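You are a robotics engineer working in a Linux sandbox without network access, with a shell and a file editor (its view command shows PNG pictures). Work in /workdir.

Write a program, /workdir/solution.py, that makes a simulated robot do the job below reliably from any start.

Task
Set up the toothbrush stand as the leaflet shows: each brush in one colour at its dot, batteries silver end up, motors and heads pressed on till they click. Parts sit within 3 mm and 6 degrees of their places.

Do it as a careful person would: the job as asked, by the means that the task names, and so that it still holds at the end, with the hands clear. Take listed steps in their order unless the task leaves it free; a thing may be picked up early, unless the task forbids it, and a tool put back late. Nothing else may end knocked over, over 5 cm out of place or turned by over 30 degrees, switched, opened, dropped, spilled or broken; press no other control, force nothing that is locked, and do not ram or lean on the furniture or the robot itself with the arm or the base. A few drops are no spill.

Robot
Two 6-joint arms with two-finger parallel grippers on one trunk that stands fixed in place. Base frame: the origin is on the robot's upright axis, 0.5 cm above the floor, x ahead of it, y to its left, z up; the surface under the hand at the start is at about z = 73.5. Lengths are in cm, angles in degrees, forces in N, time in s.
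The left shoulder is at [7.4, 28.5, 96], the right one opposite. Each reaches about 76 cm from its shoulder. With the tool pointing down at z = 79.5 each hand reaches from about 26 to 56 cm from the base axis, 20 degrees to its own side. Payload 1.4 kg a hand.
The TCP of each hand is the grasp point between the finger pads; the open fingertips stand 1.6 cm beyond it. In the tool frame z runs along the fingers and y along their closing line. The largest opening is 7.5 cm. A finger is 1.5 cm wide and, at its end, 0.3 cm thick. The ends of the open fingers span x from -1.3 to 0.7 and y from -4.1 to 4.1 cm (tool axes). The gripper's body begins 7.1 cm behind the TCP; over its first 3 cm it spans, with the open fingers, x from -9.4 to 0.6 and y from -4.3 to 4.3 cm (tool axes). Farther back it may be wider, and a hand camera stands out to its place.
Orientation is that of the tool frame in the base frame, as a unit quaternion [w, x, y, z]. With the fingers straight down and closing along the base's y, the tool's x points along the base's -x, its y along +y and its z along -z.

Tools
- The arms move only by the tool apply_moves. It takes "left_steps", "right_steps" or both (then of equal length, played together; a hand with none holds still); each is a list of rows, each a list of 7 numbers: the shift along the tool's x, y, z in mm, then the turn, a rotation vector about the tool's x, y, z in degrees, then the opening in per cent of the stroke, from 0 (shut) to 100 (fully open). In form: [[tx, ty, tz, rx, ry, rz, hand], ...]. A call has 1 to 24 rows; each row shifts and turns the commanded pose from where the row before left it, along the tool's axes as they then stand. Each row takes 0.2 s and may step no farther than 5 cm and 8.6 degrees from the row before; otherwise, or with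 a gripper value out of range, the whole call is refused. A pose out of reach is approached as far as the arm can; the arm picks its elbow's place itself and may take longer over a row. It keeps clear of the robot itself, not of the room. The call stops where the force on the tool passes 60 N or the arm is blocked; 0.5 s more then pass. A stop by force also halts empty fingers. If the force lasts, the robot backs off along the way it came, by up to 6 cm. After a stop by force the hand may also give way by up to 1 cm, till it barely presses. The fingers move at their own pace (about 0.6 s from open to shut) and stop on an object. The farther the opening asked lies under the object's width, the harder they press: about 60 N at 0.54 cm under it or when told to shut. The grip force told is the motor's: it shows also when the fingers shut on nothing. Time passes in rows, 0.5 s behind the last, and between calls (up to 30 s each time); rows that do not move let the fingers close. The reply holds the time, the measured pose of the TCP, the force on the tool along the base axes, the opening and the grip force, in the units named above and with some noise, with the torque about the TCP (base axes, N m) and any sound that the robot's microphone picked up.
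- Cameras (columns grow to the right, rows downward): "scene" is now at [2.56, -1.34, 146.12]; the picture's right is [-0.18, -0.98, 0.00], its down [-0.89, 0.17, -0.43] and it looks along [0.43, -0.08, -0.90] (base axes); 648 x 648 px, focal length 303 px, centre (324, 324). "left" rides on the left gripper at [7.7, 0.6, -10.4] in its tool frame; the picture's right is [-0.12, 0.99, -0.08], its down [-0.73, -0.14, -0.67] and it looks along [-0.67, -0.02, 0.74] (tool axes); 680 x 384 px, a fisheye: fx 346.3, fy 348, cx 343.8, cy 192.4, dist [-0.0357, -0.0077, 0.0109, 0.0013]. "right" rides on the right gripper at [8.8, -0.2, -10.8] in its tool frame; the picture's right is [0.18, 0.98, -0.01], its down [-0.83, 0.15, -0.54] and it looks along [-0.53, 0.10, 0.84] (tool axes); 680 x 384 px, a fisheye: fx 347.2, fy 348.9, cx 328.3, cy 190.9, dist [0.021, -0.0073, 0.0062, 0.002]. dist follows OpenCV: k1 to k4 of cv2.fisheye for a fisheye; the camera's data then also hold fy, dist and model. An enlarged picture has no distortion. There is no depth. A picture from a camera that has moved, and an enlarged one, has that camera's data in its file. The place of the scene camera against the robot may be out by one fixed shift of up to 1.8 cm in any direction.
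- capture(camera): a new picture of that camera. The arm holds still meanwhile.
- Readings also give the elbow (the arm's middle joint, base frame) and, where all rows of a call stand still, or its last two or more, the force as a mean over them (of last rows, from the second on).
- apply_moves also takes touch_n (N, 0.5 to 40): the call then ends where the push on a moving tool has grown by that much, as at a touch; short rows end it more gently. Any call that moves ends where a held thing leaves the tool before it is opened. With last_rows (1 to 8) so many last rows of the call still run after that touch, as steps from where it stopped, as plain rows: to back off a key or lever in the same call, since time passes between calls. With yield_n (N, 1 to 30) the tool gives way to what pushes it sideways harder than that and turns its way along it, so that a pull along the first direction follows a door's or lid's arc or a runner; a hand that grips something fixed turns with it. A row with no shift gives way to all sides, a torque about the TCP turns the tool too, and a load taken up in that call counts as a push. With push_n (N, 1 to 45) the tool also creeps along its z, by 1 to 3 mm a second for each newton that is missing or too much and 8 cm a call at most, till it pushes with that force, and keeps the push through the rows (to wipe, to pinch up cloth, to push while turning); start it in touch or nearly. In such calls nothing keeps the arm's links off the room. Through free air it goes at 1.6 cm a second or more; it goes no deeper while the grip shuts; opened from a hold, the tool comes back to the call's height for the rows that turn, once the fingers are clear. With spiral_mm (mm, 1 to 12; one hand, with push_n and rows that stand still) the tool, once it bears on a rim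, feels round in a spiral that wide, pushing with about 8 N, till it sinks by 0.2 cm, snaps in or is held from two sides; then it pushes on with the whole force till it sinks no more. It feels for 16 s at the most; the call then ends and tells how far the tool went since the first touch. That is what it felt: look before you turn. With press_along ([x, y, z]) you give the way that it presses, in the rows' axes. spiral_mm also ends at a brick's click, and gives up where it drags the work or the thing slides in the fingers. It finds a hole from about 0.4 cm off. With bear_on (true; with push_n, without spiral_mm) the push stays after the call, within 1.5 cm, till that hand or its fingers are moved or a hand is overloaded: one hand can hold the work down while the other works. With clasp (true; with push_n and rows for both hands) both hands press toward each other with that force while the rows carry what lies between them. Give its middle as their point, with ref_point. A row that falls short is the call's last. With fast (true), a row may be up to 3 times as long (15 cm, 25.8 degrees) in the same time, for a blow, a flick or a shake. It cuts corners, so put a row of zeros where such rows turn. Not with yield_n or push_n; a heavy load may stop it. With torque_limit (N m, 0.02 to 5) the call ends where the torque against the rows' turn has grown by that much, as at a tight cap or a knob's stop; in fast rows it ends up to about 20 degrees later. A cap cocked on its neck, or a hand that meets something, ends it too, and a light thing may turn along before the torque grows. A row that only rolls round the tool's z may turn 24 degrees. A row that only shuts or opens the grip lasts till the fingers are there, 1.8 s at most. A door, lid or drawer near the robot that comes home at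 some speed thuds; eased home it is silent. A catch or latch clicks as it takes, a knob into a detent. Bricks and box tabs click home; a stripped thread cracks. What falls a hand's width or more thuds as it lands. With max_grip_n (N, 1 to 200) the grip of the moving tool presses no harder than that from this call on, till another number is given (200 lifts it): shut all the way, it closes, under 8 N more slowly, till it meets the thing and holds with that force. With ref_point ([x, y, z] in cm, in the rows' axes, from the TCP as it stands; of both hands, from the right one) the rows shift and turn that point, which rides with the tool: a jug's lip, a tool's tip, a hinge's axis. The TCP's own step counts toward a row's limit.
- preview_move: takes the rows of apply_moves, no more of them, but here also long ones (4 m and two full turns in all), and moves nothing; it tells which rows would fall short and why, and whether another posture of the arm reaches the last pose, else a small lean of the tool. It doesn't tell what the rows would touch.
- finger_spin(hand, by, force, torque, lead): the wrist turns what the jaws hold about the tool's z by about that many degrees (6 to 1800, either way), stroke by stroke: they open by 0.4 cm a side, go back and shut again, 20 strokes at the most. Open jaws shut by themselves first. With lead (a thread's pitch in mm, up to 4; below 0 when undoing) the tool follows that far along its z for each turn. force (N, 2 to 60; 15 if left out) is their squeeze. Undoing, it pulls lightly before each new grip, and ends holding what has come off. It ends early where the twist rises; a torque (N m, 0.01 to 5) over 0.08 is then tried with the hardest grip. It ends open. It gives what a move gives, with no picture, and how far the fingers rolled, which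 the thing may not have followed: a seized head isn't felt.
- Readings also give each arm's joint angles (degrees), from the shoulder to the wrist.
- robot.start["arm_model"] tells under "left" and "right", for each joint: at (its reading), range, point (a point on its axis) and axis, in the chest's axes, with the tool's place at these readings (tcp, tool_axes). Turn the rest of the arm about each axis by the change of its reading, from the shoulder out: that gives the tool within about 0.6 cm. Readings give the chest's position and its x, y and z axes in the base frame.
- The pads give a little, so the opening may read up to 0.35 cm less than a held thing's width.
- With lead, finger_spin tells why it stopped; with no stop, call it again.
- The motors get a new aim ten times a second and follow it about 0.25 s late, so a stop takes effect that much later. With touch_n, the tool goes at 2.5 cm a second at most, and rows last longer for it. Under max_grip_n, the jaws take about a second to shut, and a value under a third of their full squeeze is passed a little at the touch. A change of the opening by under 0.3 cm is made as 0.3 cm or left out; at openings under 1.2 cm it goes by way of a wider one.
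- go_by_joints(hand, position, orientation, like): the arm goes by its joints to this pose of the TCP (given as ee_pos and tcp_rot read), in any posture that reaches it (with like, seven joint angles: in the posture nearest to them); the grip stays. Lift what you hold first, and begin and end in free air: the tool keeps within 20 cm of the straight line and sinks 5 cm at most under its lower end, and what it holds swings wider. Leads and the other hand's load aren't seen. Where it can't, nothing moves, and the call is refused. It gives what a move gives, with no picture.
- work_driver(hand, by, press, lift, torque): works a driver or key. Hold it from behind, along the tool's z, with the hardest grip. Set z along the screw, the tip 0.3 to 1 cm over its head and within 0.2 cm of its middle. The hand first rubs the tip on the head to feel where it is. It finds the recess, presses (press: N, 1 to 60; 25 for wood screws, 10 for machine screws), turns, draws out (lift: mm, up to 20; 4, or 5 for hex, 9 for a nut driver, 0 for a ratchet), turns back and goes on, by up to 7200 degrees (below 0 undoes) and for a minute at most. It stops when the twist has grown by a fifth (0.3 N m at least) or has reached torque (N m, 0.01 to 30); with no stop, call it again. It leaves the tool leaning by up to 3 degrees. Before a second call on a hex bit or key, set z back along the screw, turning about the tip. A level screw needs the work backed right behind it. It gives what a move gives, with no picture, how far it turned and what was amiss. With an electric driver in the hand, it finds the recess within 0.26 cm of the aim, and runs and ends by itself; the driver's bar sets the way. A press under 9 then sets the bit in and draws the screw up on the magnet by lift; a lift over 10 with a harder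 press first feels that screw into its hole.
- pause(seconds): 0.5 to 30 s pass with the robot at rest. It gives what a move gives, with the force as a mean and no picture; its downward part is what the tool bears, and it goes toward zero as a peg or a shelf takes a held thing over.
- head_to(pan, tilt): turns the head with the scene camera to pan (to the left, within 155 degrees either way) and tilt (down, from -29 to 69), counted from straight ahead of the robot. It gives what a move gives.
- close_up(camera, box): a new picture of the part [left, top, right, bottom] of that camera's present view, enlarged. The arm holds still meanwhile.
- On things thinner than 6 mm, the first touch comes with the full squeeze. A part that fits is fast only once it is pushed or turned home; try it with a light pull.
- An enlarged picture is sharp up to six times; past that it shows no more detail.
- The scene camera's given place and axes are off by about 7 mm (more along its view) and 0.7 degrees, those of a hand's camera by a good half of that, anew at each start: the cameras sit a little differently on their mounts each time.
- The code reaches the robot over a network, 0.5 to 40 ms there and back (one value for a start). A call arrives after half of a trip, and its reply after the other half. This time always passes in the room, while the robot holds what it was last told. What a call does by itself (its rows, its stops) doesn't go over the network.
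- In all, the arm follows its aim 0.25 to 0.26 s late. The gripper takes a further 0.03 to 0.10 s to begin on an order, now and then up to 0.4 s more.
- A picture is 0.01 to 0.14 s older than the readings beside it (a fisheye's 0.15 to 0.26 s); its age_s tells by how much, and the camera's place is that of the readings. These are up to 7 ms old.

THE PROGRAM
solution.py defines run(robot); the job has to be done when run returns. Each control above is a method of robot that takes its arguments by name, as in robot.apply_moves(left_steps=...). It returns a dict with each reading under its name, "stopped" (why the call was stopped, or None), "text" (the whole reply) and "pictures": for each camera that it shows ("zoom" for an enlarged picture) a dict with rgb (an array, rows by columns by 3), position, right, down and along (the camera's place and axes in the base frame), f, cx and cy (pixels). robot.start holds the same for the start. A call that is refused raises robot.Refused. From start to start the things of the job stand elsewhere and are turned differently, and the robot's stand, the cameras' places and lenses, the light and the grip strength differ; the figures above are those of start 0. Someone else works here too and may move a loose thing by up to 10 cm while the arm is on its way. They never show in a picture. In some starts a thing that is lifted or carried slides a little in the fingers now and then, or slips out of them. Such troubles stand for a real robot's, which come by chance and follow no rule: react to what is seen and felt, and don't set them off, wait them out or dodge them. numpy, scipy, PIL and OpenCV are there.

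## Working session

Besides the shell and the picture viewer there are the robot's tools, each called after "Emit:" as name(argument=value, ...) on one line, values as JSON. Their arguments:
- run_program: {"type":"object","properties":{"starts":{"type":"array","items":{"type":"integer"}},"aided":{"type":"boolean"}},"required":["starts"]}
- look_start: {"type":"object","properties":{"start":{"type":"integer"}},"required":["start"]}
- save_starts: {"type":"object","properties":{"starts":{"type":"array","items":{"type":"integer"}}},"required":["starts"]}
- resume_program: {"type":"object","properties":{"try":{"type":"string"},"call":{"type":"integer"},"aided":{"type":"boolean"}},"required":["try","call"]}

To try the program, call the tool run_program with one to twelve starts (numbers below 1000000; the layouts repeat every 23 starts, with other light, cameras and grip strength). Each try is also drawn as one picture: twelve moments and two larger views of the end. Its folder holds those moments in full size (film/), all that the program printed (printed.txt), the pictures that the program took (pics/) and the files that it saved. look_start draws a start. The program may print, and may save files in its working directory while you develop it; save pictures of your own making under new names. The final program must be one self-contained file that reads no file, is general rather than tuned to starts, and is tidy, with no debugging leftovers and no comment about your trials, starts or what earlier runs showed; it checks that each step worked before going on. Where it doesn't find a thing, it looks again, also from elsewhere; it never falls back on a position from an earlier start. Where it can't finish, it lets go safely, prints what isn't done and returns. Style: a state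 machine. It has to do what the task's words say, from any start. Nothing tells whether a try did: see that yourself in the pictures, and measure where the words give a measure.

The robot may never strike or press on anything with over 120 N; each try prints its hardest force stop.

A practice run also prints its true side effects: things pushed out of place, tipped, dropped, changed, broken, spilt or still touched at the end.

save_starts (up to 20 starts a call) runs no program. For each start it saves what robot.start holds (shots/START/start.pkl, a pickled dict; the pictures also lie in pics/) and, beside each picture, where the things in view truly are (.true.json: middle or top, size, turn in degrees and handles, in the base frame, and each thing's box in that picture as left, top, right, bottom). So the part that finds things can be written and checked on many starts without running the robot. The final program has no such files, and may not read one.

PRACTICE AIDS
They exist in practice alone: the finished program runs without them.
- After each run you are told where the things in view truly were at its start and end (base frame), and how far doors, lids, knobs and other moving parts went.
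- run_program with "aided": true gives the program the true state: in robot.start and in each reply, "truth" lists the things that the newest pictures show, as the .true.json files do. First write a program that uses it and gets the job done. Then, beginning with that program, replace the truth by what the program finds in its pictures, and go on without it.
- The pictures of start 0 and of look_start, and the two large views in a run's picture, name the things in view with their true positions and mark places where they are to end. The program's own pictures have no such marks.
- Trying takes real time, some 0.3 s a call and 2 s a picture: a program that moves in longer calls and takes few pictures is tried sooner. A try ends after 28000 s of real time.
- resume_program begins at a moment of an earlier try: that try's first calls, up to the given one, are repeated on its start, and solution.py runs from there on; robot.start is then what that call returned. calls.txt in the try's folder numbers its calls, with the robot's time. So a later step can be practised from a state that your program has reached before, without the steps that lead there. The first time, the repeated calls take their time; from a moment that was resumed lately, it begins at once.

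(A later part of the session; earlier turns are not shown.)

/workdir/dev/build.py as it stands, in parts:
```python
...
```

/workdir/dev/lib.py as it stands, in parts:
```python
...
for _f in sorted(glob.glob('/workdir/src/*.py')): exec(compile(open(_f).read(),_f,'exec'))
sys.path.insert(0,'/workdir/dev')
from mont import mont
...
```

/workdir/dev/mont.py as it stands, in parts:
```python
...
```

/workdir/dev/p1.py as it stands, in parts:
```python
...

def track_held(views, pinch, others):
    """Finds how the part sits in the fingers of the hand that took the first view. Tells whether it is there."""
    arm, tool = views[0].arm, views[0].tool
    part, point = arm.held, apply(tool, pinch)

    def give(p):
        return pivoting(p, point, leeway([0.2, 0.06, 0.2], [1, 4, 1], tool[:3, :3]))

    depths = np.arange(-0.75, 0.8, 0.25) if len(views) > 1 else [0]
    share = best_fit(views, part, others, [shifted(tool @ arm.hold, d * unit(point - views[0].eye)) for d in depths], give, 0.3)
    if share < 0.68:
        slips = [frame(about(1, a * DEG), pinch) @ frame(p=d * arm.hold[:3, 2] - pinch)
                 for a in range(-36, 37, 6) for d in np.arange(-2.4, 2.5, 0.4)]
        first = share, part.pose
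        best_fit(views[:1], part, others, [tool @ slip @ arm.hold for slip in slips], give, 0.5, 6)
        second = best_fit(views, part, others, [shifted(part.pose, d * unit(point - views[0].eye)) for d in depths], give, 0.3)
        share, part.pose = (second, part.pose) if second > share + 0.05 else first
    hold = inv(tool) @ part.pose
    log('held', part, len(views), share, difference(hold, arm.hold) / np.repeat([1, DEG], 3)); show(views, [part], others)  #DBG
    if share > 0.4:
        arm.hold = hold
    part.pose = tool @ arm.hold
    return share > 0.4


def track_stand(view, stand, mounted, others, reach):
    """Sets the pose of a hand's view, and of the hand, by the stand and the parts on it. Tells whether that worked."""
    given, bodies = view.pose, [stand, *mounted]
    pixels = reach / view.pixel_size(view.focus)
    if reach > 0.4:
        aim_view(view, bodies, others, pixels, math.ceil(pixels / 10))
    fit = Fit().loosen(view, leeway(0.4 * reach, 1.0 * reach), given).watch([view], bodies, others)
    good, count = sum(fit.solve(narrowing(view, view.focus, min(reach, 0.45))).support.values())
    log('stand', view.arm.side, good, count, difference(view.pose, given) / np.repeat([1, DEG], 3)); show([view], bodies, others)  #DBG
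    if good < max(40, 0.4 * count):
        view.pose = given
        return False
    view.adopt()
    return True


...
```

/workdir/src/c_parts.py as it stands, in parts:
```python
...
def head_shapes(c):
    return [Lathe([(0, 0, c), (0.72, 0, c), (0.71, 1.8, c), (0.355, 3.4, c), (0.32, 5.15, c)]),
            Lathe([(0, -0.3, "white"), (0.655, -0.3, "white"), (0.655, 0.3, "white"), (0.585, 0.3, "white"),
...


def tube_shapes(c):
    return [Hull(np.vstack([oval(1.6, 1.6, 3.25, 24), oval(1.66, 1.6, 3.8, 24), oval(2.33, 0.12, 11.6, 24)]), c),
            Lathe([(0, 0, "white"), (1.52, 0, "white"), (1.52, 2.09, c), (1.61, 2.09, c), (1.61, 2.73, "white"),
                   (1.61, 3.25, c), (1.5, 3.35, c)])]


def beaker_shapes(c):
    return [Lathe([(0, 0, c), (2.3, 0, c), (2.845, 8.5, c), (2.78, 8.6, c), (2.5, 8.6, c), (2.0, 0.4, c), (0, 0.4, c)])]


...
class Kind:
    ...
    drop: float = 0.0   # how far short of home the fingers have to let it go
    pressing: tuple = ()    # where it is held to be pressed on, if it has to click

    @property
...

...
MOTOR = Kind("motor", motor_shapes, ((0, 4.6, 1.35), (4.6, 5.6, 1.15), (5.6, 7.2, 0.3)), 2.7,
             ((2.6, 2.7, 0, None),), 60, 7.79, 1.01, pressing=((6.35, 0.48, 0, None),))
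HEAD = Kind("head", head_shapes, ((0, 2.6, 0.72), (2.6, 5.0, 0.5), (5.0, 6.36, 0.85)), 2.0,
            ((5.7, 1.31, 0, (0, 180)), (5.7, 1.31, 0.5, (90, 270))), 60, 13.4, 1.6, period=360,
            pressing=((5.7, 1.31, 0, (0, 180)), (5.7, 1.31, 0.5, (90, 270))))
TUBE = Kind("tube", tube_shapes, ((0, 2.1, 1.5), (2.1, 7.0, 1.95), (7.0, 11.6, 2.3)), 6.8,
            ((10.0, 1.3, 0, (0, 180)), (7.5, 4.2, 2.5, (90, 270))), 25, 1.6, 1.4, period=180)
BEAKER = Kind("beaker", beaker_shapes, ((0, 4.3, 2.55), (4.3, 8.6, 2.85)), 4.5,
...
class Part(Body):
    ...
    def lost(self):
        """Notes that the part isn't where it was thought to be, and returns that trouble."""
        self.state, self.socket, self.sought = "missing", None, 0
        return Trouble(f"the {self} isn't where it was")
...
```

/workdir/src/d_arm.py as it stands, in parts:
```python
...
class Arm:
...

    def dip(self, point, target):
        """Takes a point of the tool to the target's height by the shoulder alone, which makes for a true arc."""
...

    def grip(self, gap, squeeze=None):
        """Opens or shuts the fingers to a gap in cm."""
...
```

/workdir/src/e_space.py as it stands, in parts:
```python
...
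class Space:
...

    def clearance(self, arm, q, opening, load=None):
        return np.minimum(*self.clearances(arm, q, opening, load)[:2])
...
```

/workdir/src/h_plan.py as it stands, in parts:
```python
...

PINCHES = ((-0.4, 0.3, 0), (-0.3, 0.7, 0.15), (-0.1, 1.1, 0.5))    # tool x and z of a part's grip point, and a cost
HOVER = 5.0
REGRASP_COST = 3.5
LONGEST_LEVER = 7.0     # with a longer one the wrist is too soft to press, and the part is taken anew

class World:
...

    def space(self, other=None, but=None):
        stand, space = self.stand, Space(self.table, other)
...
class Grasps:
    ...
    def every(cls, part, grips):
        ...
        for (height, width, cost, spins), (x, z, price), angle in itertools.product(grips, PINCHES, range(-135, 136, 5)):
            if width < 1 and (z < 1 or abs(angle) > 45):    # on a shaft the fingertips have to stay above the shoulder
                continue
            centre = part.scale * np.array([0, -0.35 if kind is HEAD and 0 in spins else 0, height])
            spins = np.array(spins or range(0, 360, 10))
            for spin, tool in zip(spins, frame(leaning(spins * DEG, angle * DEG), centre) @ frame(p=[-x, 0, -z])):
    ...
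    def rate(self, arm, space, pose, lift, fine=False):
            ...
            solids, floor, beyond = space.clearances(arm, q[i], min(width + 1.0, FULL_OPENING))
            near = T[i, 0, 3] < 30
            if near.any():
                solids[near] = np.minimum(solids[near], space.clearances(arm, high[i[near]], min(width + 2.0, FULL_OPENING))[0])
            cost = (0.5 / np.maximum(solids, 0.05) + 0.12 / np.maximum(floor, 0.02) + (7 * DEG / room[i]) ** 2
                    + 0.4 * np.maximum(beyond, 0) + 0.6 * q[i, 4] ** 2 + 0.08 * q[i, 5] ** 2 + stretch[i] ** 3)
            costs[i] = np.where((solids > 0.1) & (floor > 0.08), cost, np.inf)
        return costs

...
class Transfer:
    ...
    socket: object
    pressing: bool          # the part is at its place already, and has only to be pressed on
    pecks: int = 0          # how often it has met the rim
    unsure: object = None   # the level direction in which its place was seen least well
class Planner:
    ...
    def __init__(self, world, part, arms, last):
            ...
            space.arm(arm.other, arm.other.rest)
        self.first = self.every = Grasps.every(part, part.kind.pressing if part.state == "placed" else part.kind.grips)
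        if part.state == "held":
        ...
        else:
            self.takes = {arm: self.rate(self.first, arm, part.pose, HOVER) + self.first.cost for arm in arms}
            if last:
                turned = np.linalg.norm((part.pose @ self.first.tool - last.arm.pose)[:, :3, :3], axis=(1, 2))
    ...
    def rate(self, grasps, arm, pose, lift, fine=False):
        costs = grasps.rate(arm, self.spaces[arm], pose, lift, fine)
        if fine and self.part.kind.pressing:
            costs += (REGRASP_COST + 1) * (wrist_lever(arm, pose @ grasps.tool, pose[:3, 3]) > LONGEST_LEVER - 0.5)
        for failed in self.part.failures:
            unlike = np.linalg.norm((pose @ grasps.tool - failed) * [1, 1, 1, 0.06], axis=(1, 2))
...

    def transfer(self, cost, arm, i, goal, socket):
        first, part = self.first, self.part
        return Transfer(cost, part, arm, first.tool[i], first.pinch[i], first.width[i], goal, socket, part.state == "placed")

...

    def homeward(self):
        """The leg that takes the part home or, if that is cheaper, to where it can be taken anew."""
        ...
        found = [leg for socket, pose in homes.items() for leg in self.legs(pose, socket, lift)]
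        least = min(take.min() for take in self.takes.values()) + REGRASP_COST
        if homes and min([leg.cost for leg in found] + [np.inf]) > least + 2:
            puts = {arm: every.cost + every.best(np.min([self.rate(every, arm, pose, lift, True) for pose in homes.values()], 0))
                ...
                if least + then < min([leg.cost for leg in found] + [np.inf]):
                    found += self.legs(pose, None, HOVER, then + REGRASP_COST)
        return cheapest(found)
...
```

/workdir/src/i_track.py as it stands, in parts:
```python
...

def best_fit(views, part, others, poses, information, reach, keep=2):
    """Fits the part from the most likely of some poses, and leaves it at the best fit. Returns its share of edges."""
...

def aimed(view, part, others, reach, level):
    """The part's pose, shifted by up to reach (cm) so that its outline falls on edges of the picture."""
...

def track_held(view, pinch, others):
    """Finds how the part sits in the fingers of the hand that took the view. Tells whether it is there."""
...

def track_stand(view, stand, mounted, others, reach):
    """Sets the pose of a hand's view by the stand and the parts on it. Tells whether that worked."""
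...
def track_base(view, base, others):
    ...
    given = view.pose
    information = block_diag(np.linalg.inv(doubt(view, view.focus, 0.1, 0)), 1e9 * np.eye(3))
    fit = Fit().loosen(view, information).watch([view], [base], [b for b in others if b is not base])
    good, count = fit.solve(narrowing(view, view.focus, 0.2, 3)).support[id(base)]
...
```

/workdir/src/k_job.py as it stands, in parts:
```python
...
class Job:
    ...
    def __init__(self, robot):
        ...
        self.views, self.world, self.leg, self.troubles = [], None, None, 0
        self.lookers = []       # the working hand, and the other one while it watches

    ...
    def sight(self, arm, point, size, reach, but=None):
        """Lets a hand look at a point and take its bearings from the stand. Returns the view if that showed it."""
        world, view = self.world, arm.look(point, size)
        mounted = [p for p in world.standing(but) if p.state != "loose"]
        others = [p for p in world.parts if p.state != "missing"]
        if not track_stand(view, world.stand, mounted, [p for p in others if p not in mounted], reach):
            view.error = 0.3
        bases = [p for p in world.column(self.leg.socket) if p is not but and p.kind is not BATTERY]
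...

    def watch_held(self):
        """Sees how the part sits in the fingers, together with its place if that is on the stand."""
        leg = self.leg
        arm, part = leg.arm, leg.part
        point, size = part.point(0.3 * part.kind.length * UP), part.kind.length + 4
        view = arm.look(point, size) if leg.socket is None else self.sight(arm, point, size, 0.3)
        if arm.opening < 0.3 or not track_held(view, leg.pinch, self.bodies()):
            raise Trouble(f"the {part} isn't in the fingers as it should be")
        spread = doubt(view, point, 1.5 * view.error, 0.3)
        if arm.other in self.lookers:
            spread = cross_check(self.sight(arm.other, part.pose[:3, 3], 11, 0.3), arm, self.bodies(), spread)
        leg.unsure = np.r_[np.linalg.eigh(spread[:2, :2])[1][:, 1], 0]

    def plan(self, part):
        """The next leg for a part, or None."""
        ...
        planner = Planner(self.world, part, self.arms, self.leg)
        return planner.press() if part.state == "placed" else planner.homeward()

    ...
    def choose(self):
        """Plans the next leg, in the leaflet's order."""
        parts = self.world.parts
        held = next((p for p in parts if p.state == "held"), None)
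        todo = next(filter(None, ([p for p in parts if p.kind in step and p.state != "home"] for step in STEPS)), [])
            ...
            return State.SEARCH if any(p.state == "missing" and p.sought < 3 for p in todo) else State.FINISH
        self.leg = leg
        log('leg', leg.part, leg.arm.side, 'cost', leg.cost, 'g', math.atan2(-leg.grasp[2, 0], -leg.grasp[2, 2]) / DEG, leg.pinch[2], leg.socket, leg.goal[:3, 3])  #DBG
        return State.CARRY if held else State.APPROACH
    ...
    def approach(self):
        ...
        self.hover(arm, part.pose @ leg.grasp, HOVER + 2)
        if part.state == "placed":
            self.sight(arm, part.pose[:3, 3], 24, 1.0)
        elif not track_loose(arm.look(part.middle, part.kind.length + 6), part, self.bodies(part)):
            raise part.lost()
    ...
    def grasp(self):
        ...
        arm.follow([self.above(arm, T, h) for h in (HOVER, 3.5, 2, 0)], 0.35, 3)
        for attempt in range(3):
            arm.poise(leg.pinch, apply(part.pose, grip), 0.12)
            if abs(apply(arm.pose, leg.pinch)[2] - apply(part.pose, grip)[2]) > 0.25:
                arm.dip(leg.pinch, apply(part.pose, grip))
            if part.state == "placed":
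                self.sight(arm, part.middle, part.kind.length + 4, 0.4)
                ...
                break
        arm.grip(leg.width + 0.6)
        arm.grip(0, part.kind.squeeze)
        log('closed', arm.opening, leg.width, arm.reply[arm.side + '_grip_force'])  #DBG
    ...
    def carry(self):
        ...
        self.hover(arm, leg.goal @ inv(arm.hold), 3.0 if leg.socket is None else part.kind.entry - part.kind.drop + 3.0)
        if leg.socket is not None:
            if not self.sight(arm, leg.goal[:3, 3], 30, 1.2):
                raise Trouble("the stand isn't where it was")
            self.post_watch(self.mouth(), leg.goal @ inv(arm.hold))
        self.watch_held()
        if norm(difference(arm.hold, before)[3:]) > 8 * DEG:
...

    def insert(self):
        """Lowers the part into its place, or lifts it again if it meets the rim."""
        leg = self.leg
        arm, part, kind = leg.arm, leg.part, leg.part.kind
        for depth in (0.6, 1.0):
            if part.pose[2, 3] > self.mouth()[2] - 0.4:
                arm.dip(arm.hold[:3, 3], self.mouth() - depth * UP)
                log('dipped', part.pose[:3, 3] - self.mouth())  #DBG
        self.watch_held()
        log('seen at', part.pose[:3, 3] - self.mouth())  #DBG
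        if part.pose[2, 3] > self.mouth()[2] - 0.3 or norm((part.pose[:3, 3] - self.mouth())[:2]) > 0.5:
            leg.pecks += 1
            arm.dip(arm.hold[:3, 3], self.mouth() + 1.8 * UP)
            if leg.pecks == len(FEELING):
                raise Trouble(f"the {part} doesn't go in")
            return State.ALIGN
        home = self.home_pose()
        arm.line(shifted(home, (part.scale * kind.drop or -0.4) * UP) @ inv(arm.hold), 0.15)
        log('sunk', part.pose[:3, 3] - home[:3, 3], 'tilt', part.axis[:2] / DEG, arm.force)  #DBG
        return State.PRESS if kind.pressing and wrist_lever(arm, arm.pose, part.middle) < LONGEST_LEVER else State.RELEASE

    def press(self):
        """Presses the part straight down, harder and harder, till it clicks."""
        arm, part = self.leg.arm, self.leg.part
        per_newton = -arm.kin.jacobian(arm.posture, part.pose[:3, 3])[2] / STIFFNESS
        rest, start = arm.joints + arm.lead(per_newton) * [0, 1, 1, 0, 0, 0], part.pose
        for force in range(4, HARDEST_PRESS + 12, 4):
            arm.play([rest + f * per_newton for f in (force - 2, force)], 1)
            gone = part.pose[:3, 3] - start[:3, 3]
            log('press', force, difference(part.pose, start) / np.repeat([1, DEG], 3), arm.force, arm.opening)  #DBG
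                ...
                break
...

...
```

```bash
cd /workdir && cp -r src dev/src_019 && cat dev/ed.py && cat > dev/p5.py <<'E'
import sys; sys.path.insert(0,'/workdir/dev')
from ed import sub, block

block('c_', 'def tube_shapes', 'def beaker_shapes', '''def tube_shapes(c):
    rings = ((1.63, 1.585, 3.27), (1.87, 1.255, 6), (2.12, 0.67, 9), (2.33, 0.07, 11.6))
    return [Hull(np.vstack([oval(*ring, 24) for ring in rings]), c),
            Lathe([(0, 0, "white"), (1.39, 0, "white"), (1.51, 0.15, "white"), (1.505, 2.11, c), (1.57, 2.11, c),
                   (1.6, 2.77, "white"), (1.598, 3.27, c), (1.3, 3.37, c)])]


''')
sub('c_', '''Lathe([(0, 0, c), (0.72, 0, c), (0.71, 1.8, c), (0.355, 3.4, c), (0.32, 5.15, c)])''', '''Lathe([(0, 0, c), (0.728, 0, c), (0.712, 1.79, c), (0.356, 3.38, c), (0.327, 5.15, c)])''',
 '''    pressing: tuple = ()    # where it is held to be pressed on, if it has to click
''', '''    tight: float = 0.0  # how far short of home it stays until it is pressed and clicks
    pressing: tuple = ()    # where it is better held for that, if it has to be taken anew
''',
 "60, 7.79, 1.01, pressing=", "60, 7.79, 1.01, tight=0.2, pressing=",
 '''period=360,
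            pressing=((5.7, 1.31, 0, (0, 180)), (5.7, 1.31, 0.5, (90, 270))))''', "period=360, tight=1.2)",
 "((10.0, 1.3, 0, (0, 180)), (7.5, 4.2, 2.5, (90, 270))), 25,", "((9.2, 1.6, 0, (0, 180)), (7.5, 4.2, 2.5, (90, 270))), 12,")

block('d_', '    def dip(self', '    def grip(self', '''    def dip(self, point, target, within=0.2):
        """Takes a point of the tool to the target's height by the shoulder alone, which makes for a true arc.
        Tells whether it got there."""
        def there():
            return abs(apply(self.pose, point)[2] - target[2]) < within

        for _ in range(2):
            if not there():
                turn, shoulder = np.clip(self.landing(point, target)[0], -6 * DEG, 6 * DEG), np.eye(6)[1]
                lead = max(self.lead(turn)[1], self.strain[1], key=lambda ahead: ahead * turn)
                rest = self.joints + np.where(shoulder, lead, self.lag.mean(0))
                self.slack = np.where(shoulder, np.sign(turn), self.slack)
                self.play([rest + s * turn * shoulder for s in np.linspace(0, 1, 2 + int(abs(turn) / (0.5 * DEG)))], 1)
                log('dipped', apply(self.pose, point) - target, self.strain[1] / DEG)  #DBG
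        return there()

''')

sub('e_', '''    def clearance(self, arm''', '''    def hides(self, point, eyes):
        """Whether something stands between a point and each of some eyes."""
        line = (point + np.linspace(0.2, 0.85, 6)[:, None, None] * (eyes - point)).reshape(-1, 3)
        return self.distances(line, np.full(len(line), 0.3)).reshape(6, -1).min(0) < 0

    def clearance(self, arm''')

sub('h_', '''PINCHES = ((-0.4, 0.3, 0), (-0.3, 0.7, 0.15), (-0.1, 1.1, 0.5))    # tool x and z of a part's grip point, and a cost
''', '''PINCHES = ((-0.4, 0.3, 0), (-0.3, 0.7, 0.15), (-0.1, 1.1, 0.5), (0, 1.35, 2))   # tool x and z of a grip point, its cost
''',
 "LONGEST_LEVER = 7.0     #", "LONGEST_LEVER = 12.0    #",
 "if width < 1 and (z < 1 or abs(angle) > 45):    # on a shaft the fingertips have to stay above the shoulder\n                continue",
 "if width < 1 and (z < 1 or abs(angle) > 45):    # on a shaft the fingertips have to stay above the shoulder\n                continue\n            if z > 1.2 and (part.upright or kind.radius > 1):   # the very tips are for thin parts that lie flat\n                continue",
 '''            near = T[i, 0, 3] < 30
''', '''            if fine:
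                solids = np.minimum(solids, space.clearances(arm, q[i], width - 0.2)[0])
            near = T[i, 0, 3] < 30
''',
 '''+ 0.08 * q[i, 5] ** 2 + stretch[i] ** 3)
''', '''+ 0.08 * q[i, 5] ** 2 + stretch[i] ** 3
                    + 2.5 * space.hides(apply(pose, 2.5 * UP), (T[i] @ arm.mount)[:, :3, 3]))
''',
 'Grasps.every(part, part.kind.pressing if part.state == "placed" else part.kind.grips)', 'Grasps.every(part, part.state == "placed" and part.kind.pressing or part.kind.grips)',
 '''        if fine and self.part.kind.pressing:
            costs += (REGRASP_COST + 1) * (wrist_lever(arm, pose @ grasps.tool, pose[:3, 3]) > LONGEST_LEVER - 0.5)
''', '''        if fine and self.part.kind.tight:
            costs += 12 * np.minimum(wrist_lever(arm, pose @ grasps.tool, pose[:3, 3]) / LONGEST_LEVER, 1) ** 6
''',
 '''            self.takes = {arm: self.rate(self.first, arm, part.pose, HOVER) + self.first.cost for arm in arms}
''', '''            self.takes = {arm: self.rate(self.first, arm, part.pose, HOVER, part.state == "placed") + self.first.cost
                          for arm in arms}
''',
 '''        least = min(take.min() for take in self.takes.values()) + REGRASP_COST
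''', '''        detour = REGRASP_COST / min(part.kind.radius, 1)    # slim parts tip over more easily
        least = min(take.min() for take in self.takes.values()) + detour
''',
 "then + REGRASP_COST)", "then + detour)")
block('h_', '    def press(self)', '    def homeward', '''    def amend(self):
        """The best hold on a part that is at its place, to turn it right or press it on."""
        part = self.part
        return cheapest(self.transfer(take.min(), arm, take.argmin(), part.pose, part.socket) for arm, take in self.takes.items())

''')
sub('h_', '''    pressing: bool          # the part is at its place already, and has only to be pressed on
''', '', ', goal, socket, part.state == "placed")', ', goal, socket)')

block('i_', 'def best_fit', 'def aimed', '''def trust(view, point):
    """The information that a view gives on a point. Along the line of sight there is only the apparent size to go by."""
    line = point - view.eye
    return np.linalg.inv(view.error ** 2 * np.eye(3) + 0.02 ** 2 * np.outer(line, line))


def best_fit(views, part, others, poses, information, reach, keep=2, prior=None):
    """Fits the part from the most likely of some poses, and leaves it at the best fit. Returns its share of edges."""
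    def promise(view):
        k = max(1, round(0.35 * reach / view.pixel_size(part.middle)))
        return best_shift([Outline(view, part, others, 2.0 * k, 0.8 * k)], k, k)[1]

    scores, fits = [], []
    for part.pose in poses:
        scores.append(sum(map(promise, views)) if len(poses) > keep else 0)
    for i in np.argsort(scores)[-keep:]:
        part.pose = poses[i]
        fit = Fit().loosen(part, information(part), prior)
        for view in map(copy.copy, views):
            fit.loosen(view, block_diag(trust(view, part.middle), 1e9 * np.eye(3))).watch([view], [part], others)
        fits.append((fit.solve(narrowing(views[0], part.middle, reach)).share(part), part.pose))
    share, part.pose = max(fits, key=lambda found: found[0])
    return share


''')
block('i_', 'def track_held', 'def track_stand', '''def track_held(views, pinch, others):
    """Finds how the part sits in the fingers of the hand that took the first view. Tells whether it is there."""
    arm, tool = views[0].arm, views[0].tool
    part, point, expected = arm.held, apply(tool, pinch), tool @ arm.hold

    def give(p):
        return pivoting(p, point, leeway([0.25, 0.1, 0.25], [1.5, 3, 1], tool[:3, :3]))

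    def slipped(rolls, pitches, slides):
        return [tool @ frame(about(1, b * DEG) @ about(0, a * DEG), pinch) @ frame(p=d * arm.hold[:3, 2] - pinch) @ arm.hold
                for a, b, d in itertools.product(rolls, pitches, slides)]

    found = [(best_fit(views, part, others, [expected], give, 0.3), part.pose)]
    if found[0][0] < 0.82:
        poses = slipped((-3.5, 0, 3.5), range(-6, 7, 3), (-0.45, 0, 0.45))
        found.append((best_fit(views, part, others, poses, give, 0.3, 3, expected) - 0.03, part.pose))
    if max(share for share, _ in found) < 0.65:
        poses = slipped((0,), range(-36, 37, 6), np.arange(-2.4, 2.5, 0.4))
        found.append((best_fit(views, part, others, poses, give, 0.5, 6) - 0.15, part.pose))
    share, pose = max(found, key=lambda f: f[0])
    log('held', part, np.array([f[0] for f in found]), difference(inv(tool) @ pose, arm.hold) / np.repeat([1, DEG], 3))  #DBG
    if share > 0.4:
        arm.hold = inv(tool) @ pose
    part.pose = tool @ arm.hold
    show(views, [part], others)  #DBG
    return share > 0.4


def track_placed(views, part, home, others):
    """Finds a part at its place, where it may stand high, turned or askew. Returns its share of edges."""
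    kind, lifts = part.kind, np.arange(0, part.kind.entry + 0.3, 0.3)
    poses = [shifted(home, h * UP) for h in lifts]
    poses += [home @ frame(about(2, a * DEG)) for a in range(-kind.period // 2, kind.period // 2, 15)]
    found = [(best_fit(views, part, others, [home], lambda p: leeway([0.08, 0.08, 0.3], [2, 2, 8]), 0.3), part.pose)]
    if found[0][0] < 0.9:
        found.append((best_fit(views, part, others, poses, lambda p: leeway([0.08, 0.08, 0.3], [2, 2, 8]), 0.3, 3) - 0.04, part.pose))
    if max(share for share, _ in found) < 0.6:
        poses = [nudged(home, np.r_[h * UP, a * DEG * heading(b * DEG)])
                 for h in lifts[1::2] for a in (7, 14, 21, 28) for b in range(0, 360, 24)]
        found.append((best_fit(views, part, others, poses, lambda p: leeway(0.4, [5, 5, 15]), 0.6, 6) - 0.12, part.pose))
    share, part.pose = max(found, key=lambda f: f[0])
    log('check', part, np.array([f[0] for f in found]), difference(part.pose, home) / np.repeat([1, DEG], 3), part.clicked)  #DBG
    show(views, [part], others)  #DBG
    return share


''')
sub('i_', "    information = block_diag(np.linalg.inv(doubt(view, view.focus, 0.1, 0)), 1e9 * np.eye(3))\n    fit = Fit().loosen(view, information)", "    fit = Fit().loosen(view, leeway(0.1, 0.002))")

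sub('k_', '''        world, view = self.world, arm.look(point, size)
        mounted''', '''        world, view = self.world, arm.look(point, size)
        if self.leg.socket is None:
            view.error = view.error if arm is self.leg.arm else 0.3
            return view
        mounted''')
block('k_', '    def watch_held', '    def plan(self', '''    def watch_held(self):
        """Sees how the part sits in the fingers, together with its place if that is on the stand."""
        leg = self.leg
        arm, part = leg.arm, leg.part
        views = [self.sight(a, part.point(0.25 * part.kind.length * UP), max(part.kind.length + 4, 11), 0.3) for a in self.lookers]
        if arm.opening < 0.3 or not track_held(views, leg.pinch, self.bodies()):
            raise Trouble(f"the {part} isn't in the fingers as it should be")
        spread = np.linalg.inv(sum(trust(view, part.pose[:3, 3]) for view in views))
        leg.unsure = np.r_[np.linalg.eigh(spread[:2, :2])[1][:, 1], 0]

''')
sub('k_', 'planner.press() if', 'planner.amend() if',
'''            if abs(apply(arm.pose, leg.pinch)[2] - apply(part.pose, grip)[2]) > 0.25:
                arm.dip(leg.pinch, apply(part.pose, grip))
''', '''            arm.dip(leg.pinch, apply(part.pose, grip), 0.25)
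''',
'''        for attempt in range(3):
            arm.poise(leg.pinch''', '''        for attempt in range(4):
            arm.poise(leg.pinch''',
'''                break
        arm.grip(leg.width + 0.6)''', '''                break
        else:
            raise Trouble(f"the fingers don't get around the {part}")
        arm.grip(leg.width + 0.6)''',
'''        if part.state == "placed":
            return State.PRESS
''', '''        if part.state == "placed":
            return State.TURN
''',
'''        if leg.socket is not None:
            if not self.sight(arm, leg.goal[:3, 3], 30, 1.2):
                raise Trouble("the stand isn't where it was")
            self.post_watch(self.mouth(), leg.goal @ inv(arm.hold))
''', '''        if leg.socket is None:
            arm.local = arm.other.local = np.eye(4)
        elif not self.sight(arm, leg.goal[:3, 3], 30, 1.2):
            raise Trouble("the stand isn't where it was")
        self.post_watch(leg.goal[:3, 3] + 3 * UP if leg.socket is None else self.mouth(), leg.goal @ inv(arm.hold))
''')
block('k_', '    def insert(self', '    def press(self', '''    def insert(self):
        """Lowers the part into its place, or lifts it again if it meets the rim."""
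        leg = self.leg
        arm, part, kind = leg.arm, leg.part, leg.part.kind
        for _ in range(3):
            free = arm.dip(arm.hold[:3, 3], self.mouth() - 0.7 * UP, 0.25)
            self.watch_held()
            off = part.pose[:3, 3] - self.mouth()
            log('seen at', off, free)  #DBG
            if off[2] < -0.22 or not free:
                break
        if off[2] > -0.22 or norm(off[:2]) > 0.5:
            leg.pecks += 1
            arm.dip(arm.hold[:3, 3], self.mouth() + 1.1 * UP, 0.4)
            if leg.pecks == len(FEELING):
                raise Trouble(f"the {part} doesn't go in")
            return State.ALIGN
        end = shifted(self.home_pose(), (part.scale * kind.drop or kind.tight - 0.45) * UP)
        if part.pose[2, 3] > end[2, 3] + (0.2 if free else 0.7):
            arm.line(end @ inv(arm.hold), 0.15)
        log('sunk', part.pose[:3, 3] - self.home_pose()[:3, 3], 'tilt', part.axis[:2] / DEG, arm.force)  #DBG
        return State.PRESS if kind.tight and wrist_lever(arm, arm.pose, part.middle) < LONGEST_LEVER else State.RELEASE

    def turn(self):
        """Turns a part that is at its place until it faces as the leaflet shows."""
        arm, part = self.leg.arm, self.leg.part
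        spin = self.world.off_home(part)[5]
        if abs(spin) > 2 * DEG:
            arm.line(nudged(part.pose, np.r_[0, 0, 0, -spin * UP]) @ inv(arm.hold), 0.3, 3)
        return State.PRESS if part.kind.tight and not part.clicked else State.RELEASE

''')
sub('k_', "norm(gone) > 1.8 + 0.025 * force", "norm(gone) > part.kind.tight + 1.5 + 0.03 * force",
 "part.clicked, arm.held = arm.heard_click, None", "part.clicked, arm.held = part.clicked or arm.heard_click, None",
 '''            part.pose = leg.goal
''', '''            part.pose = shifted(leg.goal, (part.pose - leg.goal)[:3, 3] * [1, 1, 0])
''')
block('k_', '        part.pose = home = self.home_pose()', '    def finish(self', '''        middle = self.home_pose()[:3, 3] + 0.4 * part.kind.length * UP
        self.judge(part, [self.sight(a, middle, part.kind.length + 9, 0.6, part) for a in self.lookers])
        if part.state != "home":
            raise Trouble(f"the {part} isn't home yet")
        return State.CHOOSE

    def recover(self):
        """Frees the hands after a trouble, and notes what was being tried."""
        if self.world is None:
            return State.SURVEY if self.troubles < 3 else State.FINISH
        if self.busy:
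            arm, part = self.leg.arm, self.leg.part
            part.failures.append(arm.pose)
            arm.play([], 5)
            if arm.held and arm.opening < 0.15 + 0.3 * self.leg.width:
                part.lost()
            if part.state != "held" and (arm.held or not arm.gap):
                arm.held = None
                arm.grip(arm.opening + 1.5)
        for arm in self.arms:
            if arm.adrift or self.busy and arm is self.leg.arm:
                arm.follow([self.above(arm, arm.pose, h) for h in (1.5, 3, HOVER)], 0.4)
                arm.anchor()
        return State.CHOOSE

    def inspect(self):
        """Looks once more at the parts that show, since work on one may have upset its neighbour."""
        return State.FINISH

''')
sub('k_', '''    def plan(self, part):''', '''    def judge(self, part, views):
        """Sets the state of a part that was put at its place, by what some views show."""
        home = self.world.home(part, part.socket)
        if track_placed(views, part, home, self.bodies(part)) < 0.4:
            raise part.lost()
        off = self.world.off_home(part)
        if norm(off[3:5]) > 7 * DEG or off[2] > part.kind.tight + 0.6:
            part.state, part.socket, part.clicked = "loose", None, False
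        elif abs(off[5]) > 4 * DEG or part.kind.tight and not part.clicked:
            part.state = "placed"
        else:
            part.state, part.pose = "home", home

    def plan(self, part):''',
 '''        self.lookers = [] ''', '''        self.busy = False       # whether a leg is under way
        self.lookers = [] ''',
 '''        parts = self.world.parts
        held =''', '''        self.busy, parts = False, self.world.parts
        held =''',
 '''        self.leg = leg
''', '''        self.leg, self.busy = leg, True
''')
sub('h_', '''    def space(self, other''', '''    def off_home(self, part):
        """How far a part is shifted and turned from home, leaving out any spin that doesn't show."""
        home = self.home(part, part.socket)
        tilt = turn_onto(home[:3, 2], part.axis)
        spin, period = bearing(home[:3, :3].T @ tilt.T @ part.pose[:3, 0]), part.kind.period * DEG
        return np.r_[(part.pose - home)[:3, 3], rotvec(tilt)[:2], period and (spin + period / 2) % period - period / 2]

    def space(self, other''')
sub('c_', '''self.state, self.socket, self.sought = "missing", None, 0''', '''self.state, self.socket, self.clicked, self.sought = "missing", None, False, 0''')
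E
python3 dev/p5.py && python3 dev/build.py && cat dev/t27.py && cat > dev/t43.py <<'E'
exec(open('/workdir/dev/lib.py').read())
ims=[]
for a in sys.argv[1:]:
    run,ns=a.split(':')
    for n in map(int,ns.split(',')):
        job,v=at(run,n); arm=v.arm; p=arm.held; p.shapes=p.kind.shapes(p.colour)
        t=time.time(); track_held([v],job.leg.pinch,job.bodies()); print(time.time()-t)
        ims.append(draw(v,[p],job.bodies()))
tile(ims,4,400)
E
python3 dev/t43.py 019_start14:513 019_start0:1139,1364 019_start6:865
```

```text
def sub(f,*pairs):
    import glob
    p=glob.glob('/workdir/src/%s*.py'%f)[0]; s=open(p).read()
    for a,b in zip(pairs[::2],pairs[1::2]):
        assert s.count(a)==1,(s.count(a),a)
        s=s.replace(a,b)
    open(p,'w').write(s)
def block(f,start,end,new):
    import glob
    p=glob.glob('/workdir/src/%s*.py'%f)[0]; s=open(p).read()
    assert s.count(start)==1,(s.count(start),start)
    a=s.index(start); b=s.index(end,a+len(start)) if end else len(s)
    open(p,'w').write(s[:a]+new+s[b:])
2609 lines
exec(open('/workdir/dev/lib.py').read())
quiet()
class Fake:
    start=pickle.load(open('/workdir/shots/0/start.pkl','rb'))
def job_of(s):
    job=Job(Fake); t=truth(s)['toothbrush stand']; k=t['size'][0]/30
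    w=job.world=World(Stand(list(COLOURS),frame(about(2,t['yaw']*DEG),[*t['centre'][:2],t['foot_top_z'][0]]),k))
    for f in sorted(glob.glob('/workdir/runs/*_start%d/job.pkl'%s))[-1:]: w.leaflet=restore(f).world and restore(f).world.leaflet if 'world' in restore(f).__dict__ else None
    for kind,c,m,yaw,tilt in true_parts(s):
        p=next(p for p in w.parts if p.kind is kind and p.colour==c and p.state=='missing'); p.scale=k; p.state='loose'
        R=about(2,yaw*DEG)@(about(1,90*DEG) if tilt>45 else np.eye(3)); p.pose=frame(R,m-k*kind.length/2*R[:,2]); w.marks.append(m[:2])
        if kind is HEAD: w.holder.append(m)
    w.marks+=list(w.stand.point(corners(30,9.5,0))[:,:2])
    return job
if __name__=='__main__':
  for s in map(int,sys.argv[1:]):
    job=job_of(s); w=job.world; out=[]; t0=time.time()
    for step in STEPS:
        for _ in range(12):
            todo=[p for p in w.parts if p.kind in step and p.state in('loose','placed')]
            if not todo: break
            t=next(filter(None,itertools.chain(map(job.plan,todo),map(job.clear_way,todo))),None)
            if not t:
                out.append('NONE:%s%s%s'%(todo[0],todo[0].state,todo[0].middle[:2].round())); p=todo[0]; sk=(w.sockets_for(p) or [0])[0]; p.pose=w.home(p,sk); p.socket=sk; p.state='home'; continue
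            p=t.part; g=math.acos(-t.grasp[2,2])/DEG*np.sign(-t.grasp[2,0]+1e-9)
            lever=norm((t.arm.kin.chain(t.arm.kin.inverse(t.goal@t.grasp)[0])[2]-t.goal[:3,3])[:2])
            if t.cost>3 or t.socket is None: out.append('%s%s%.0f/%.0f%s'%(p.kind.name[:2],t.arm.side[0].upper(),g,t.cost,'P%.0f'%lever if t.pressing else '' if t.socket is not None else '>' if t.goal[2,2]>.9 else '>_'))
            p.pose=t.goal
            if t.socket is not None: p.pose=w.home(p,t.socket); p.socket=t.socket; p.state='placed' if p.kind.pressing and lever>7 and p.state=='loose' else 'home'
    print(s,'%.0fs'%(time.time()-t0),*out,flush=True)
[0] held blue head [0.51 0.86] [-0.25  0.37 -0.26 -3.67  0.76  1.5 ]
0.25249361991882324
[0] held tube [0.58 0.49 0.47] [ 0.16  0.05  0.39 -1.06  1.61 -0.8 ]
2.1309404373168945
[0] held tube [0.59 0.5  0.42] [ 0.2  -0.07  0.51 -0.04  1.91 -0.38]
2.115243911743164
[0] held tube [0.72 0.63] [ 0.21 -0.23  0.27  2.55  2.21  0.94]
0.7121081352233887
```

View /workdir/dev/a.png

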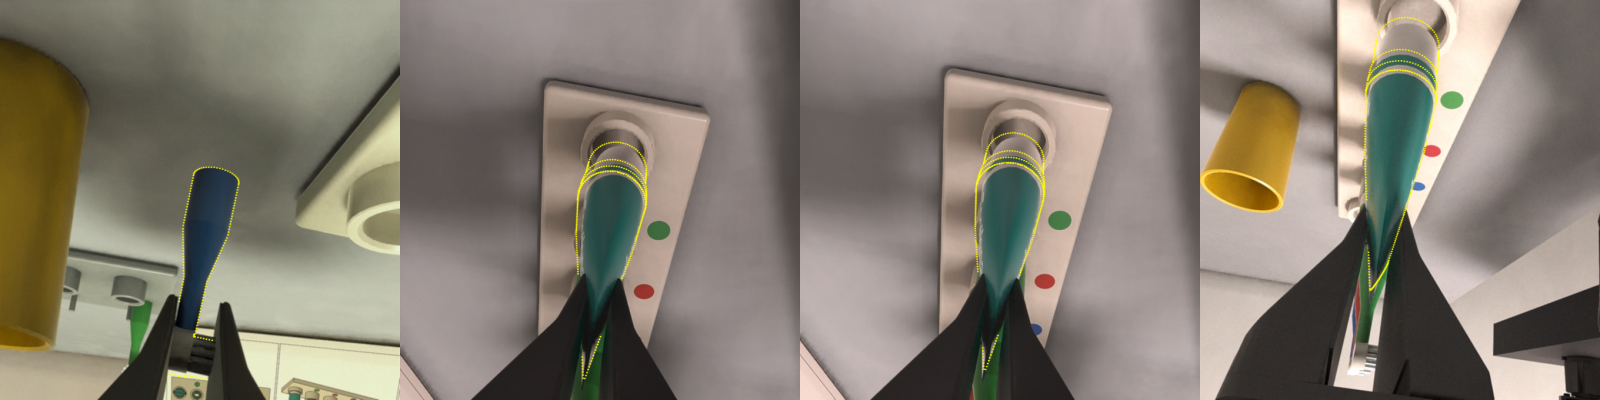

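```bash
cd /workdir && wc -l src/*.py && ls dev runs | head -150
```

```text
   202 src/a_base.py
   425 src/b_vision.py
   181 src/c_parts.py
   317 src/d_arm.py
   147 src/e_space.py
   131 src/f_see.py
   195 src/g_find.py
   247 src/h_plan.py
   132 src/i_track.py
   509 src/k_job.py
   122 src/z_dbg.py
  2608 total
dev:
D.pkl
a.png
an2.py
an4.py
b_vision_old.txt
ba.py
build.py
cal6.pkl
common.py
e2.py
e3.py
e4.py
ed.py
explib.py
j0
j1
j10
j11
j12
j13
j2
j3
j4
j5
j7
j8
lay.png
layouts.py
legs.py
lg.sh
lib.py
mont.py
p1.py
p2.py
p3.py
p4.py
p5.py
raw.py
src_019
t1.py
t10.py
t11.py
t12.py
t13.py
t14.py
t15.py
t16.py
t17.py
t18.py
t19.py
t2.py
t20.py
t21.py
t22.py
t23.py
t24.py
t25.py
t26.py
t27.py
t28.py
t3.py
t30.py
t31.py
t32.py
t33.py
t34.py
t35.py
t36.py
t37.py
t38.py
t39.py
t4.py
t40.py
t41.py
t42.py
t43.py
t44.py
t5.py
t6.py
t7.py
t8.py
t9.py
t_kin.py
tr.sh
x.py

runs:
003_start2
004_start6
005_start6
007_start6
008_start6
009_start6
010_start22
010_start6
011_start0
011_start1
011_start10
011_start11
011_start12
011_start13
011_start2
011_start3
011_start4
011_start5
011_start7
011_start8
012_start10
012_start6
013_start10
013_start6
014_start6
015_start6
016_start10
017_start10
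017_start6
018_start0
018_start10
018_start6
019_start0
019_start10
019_start14
019_start6
```

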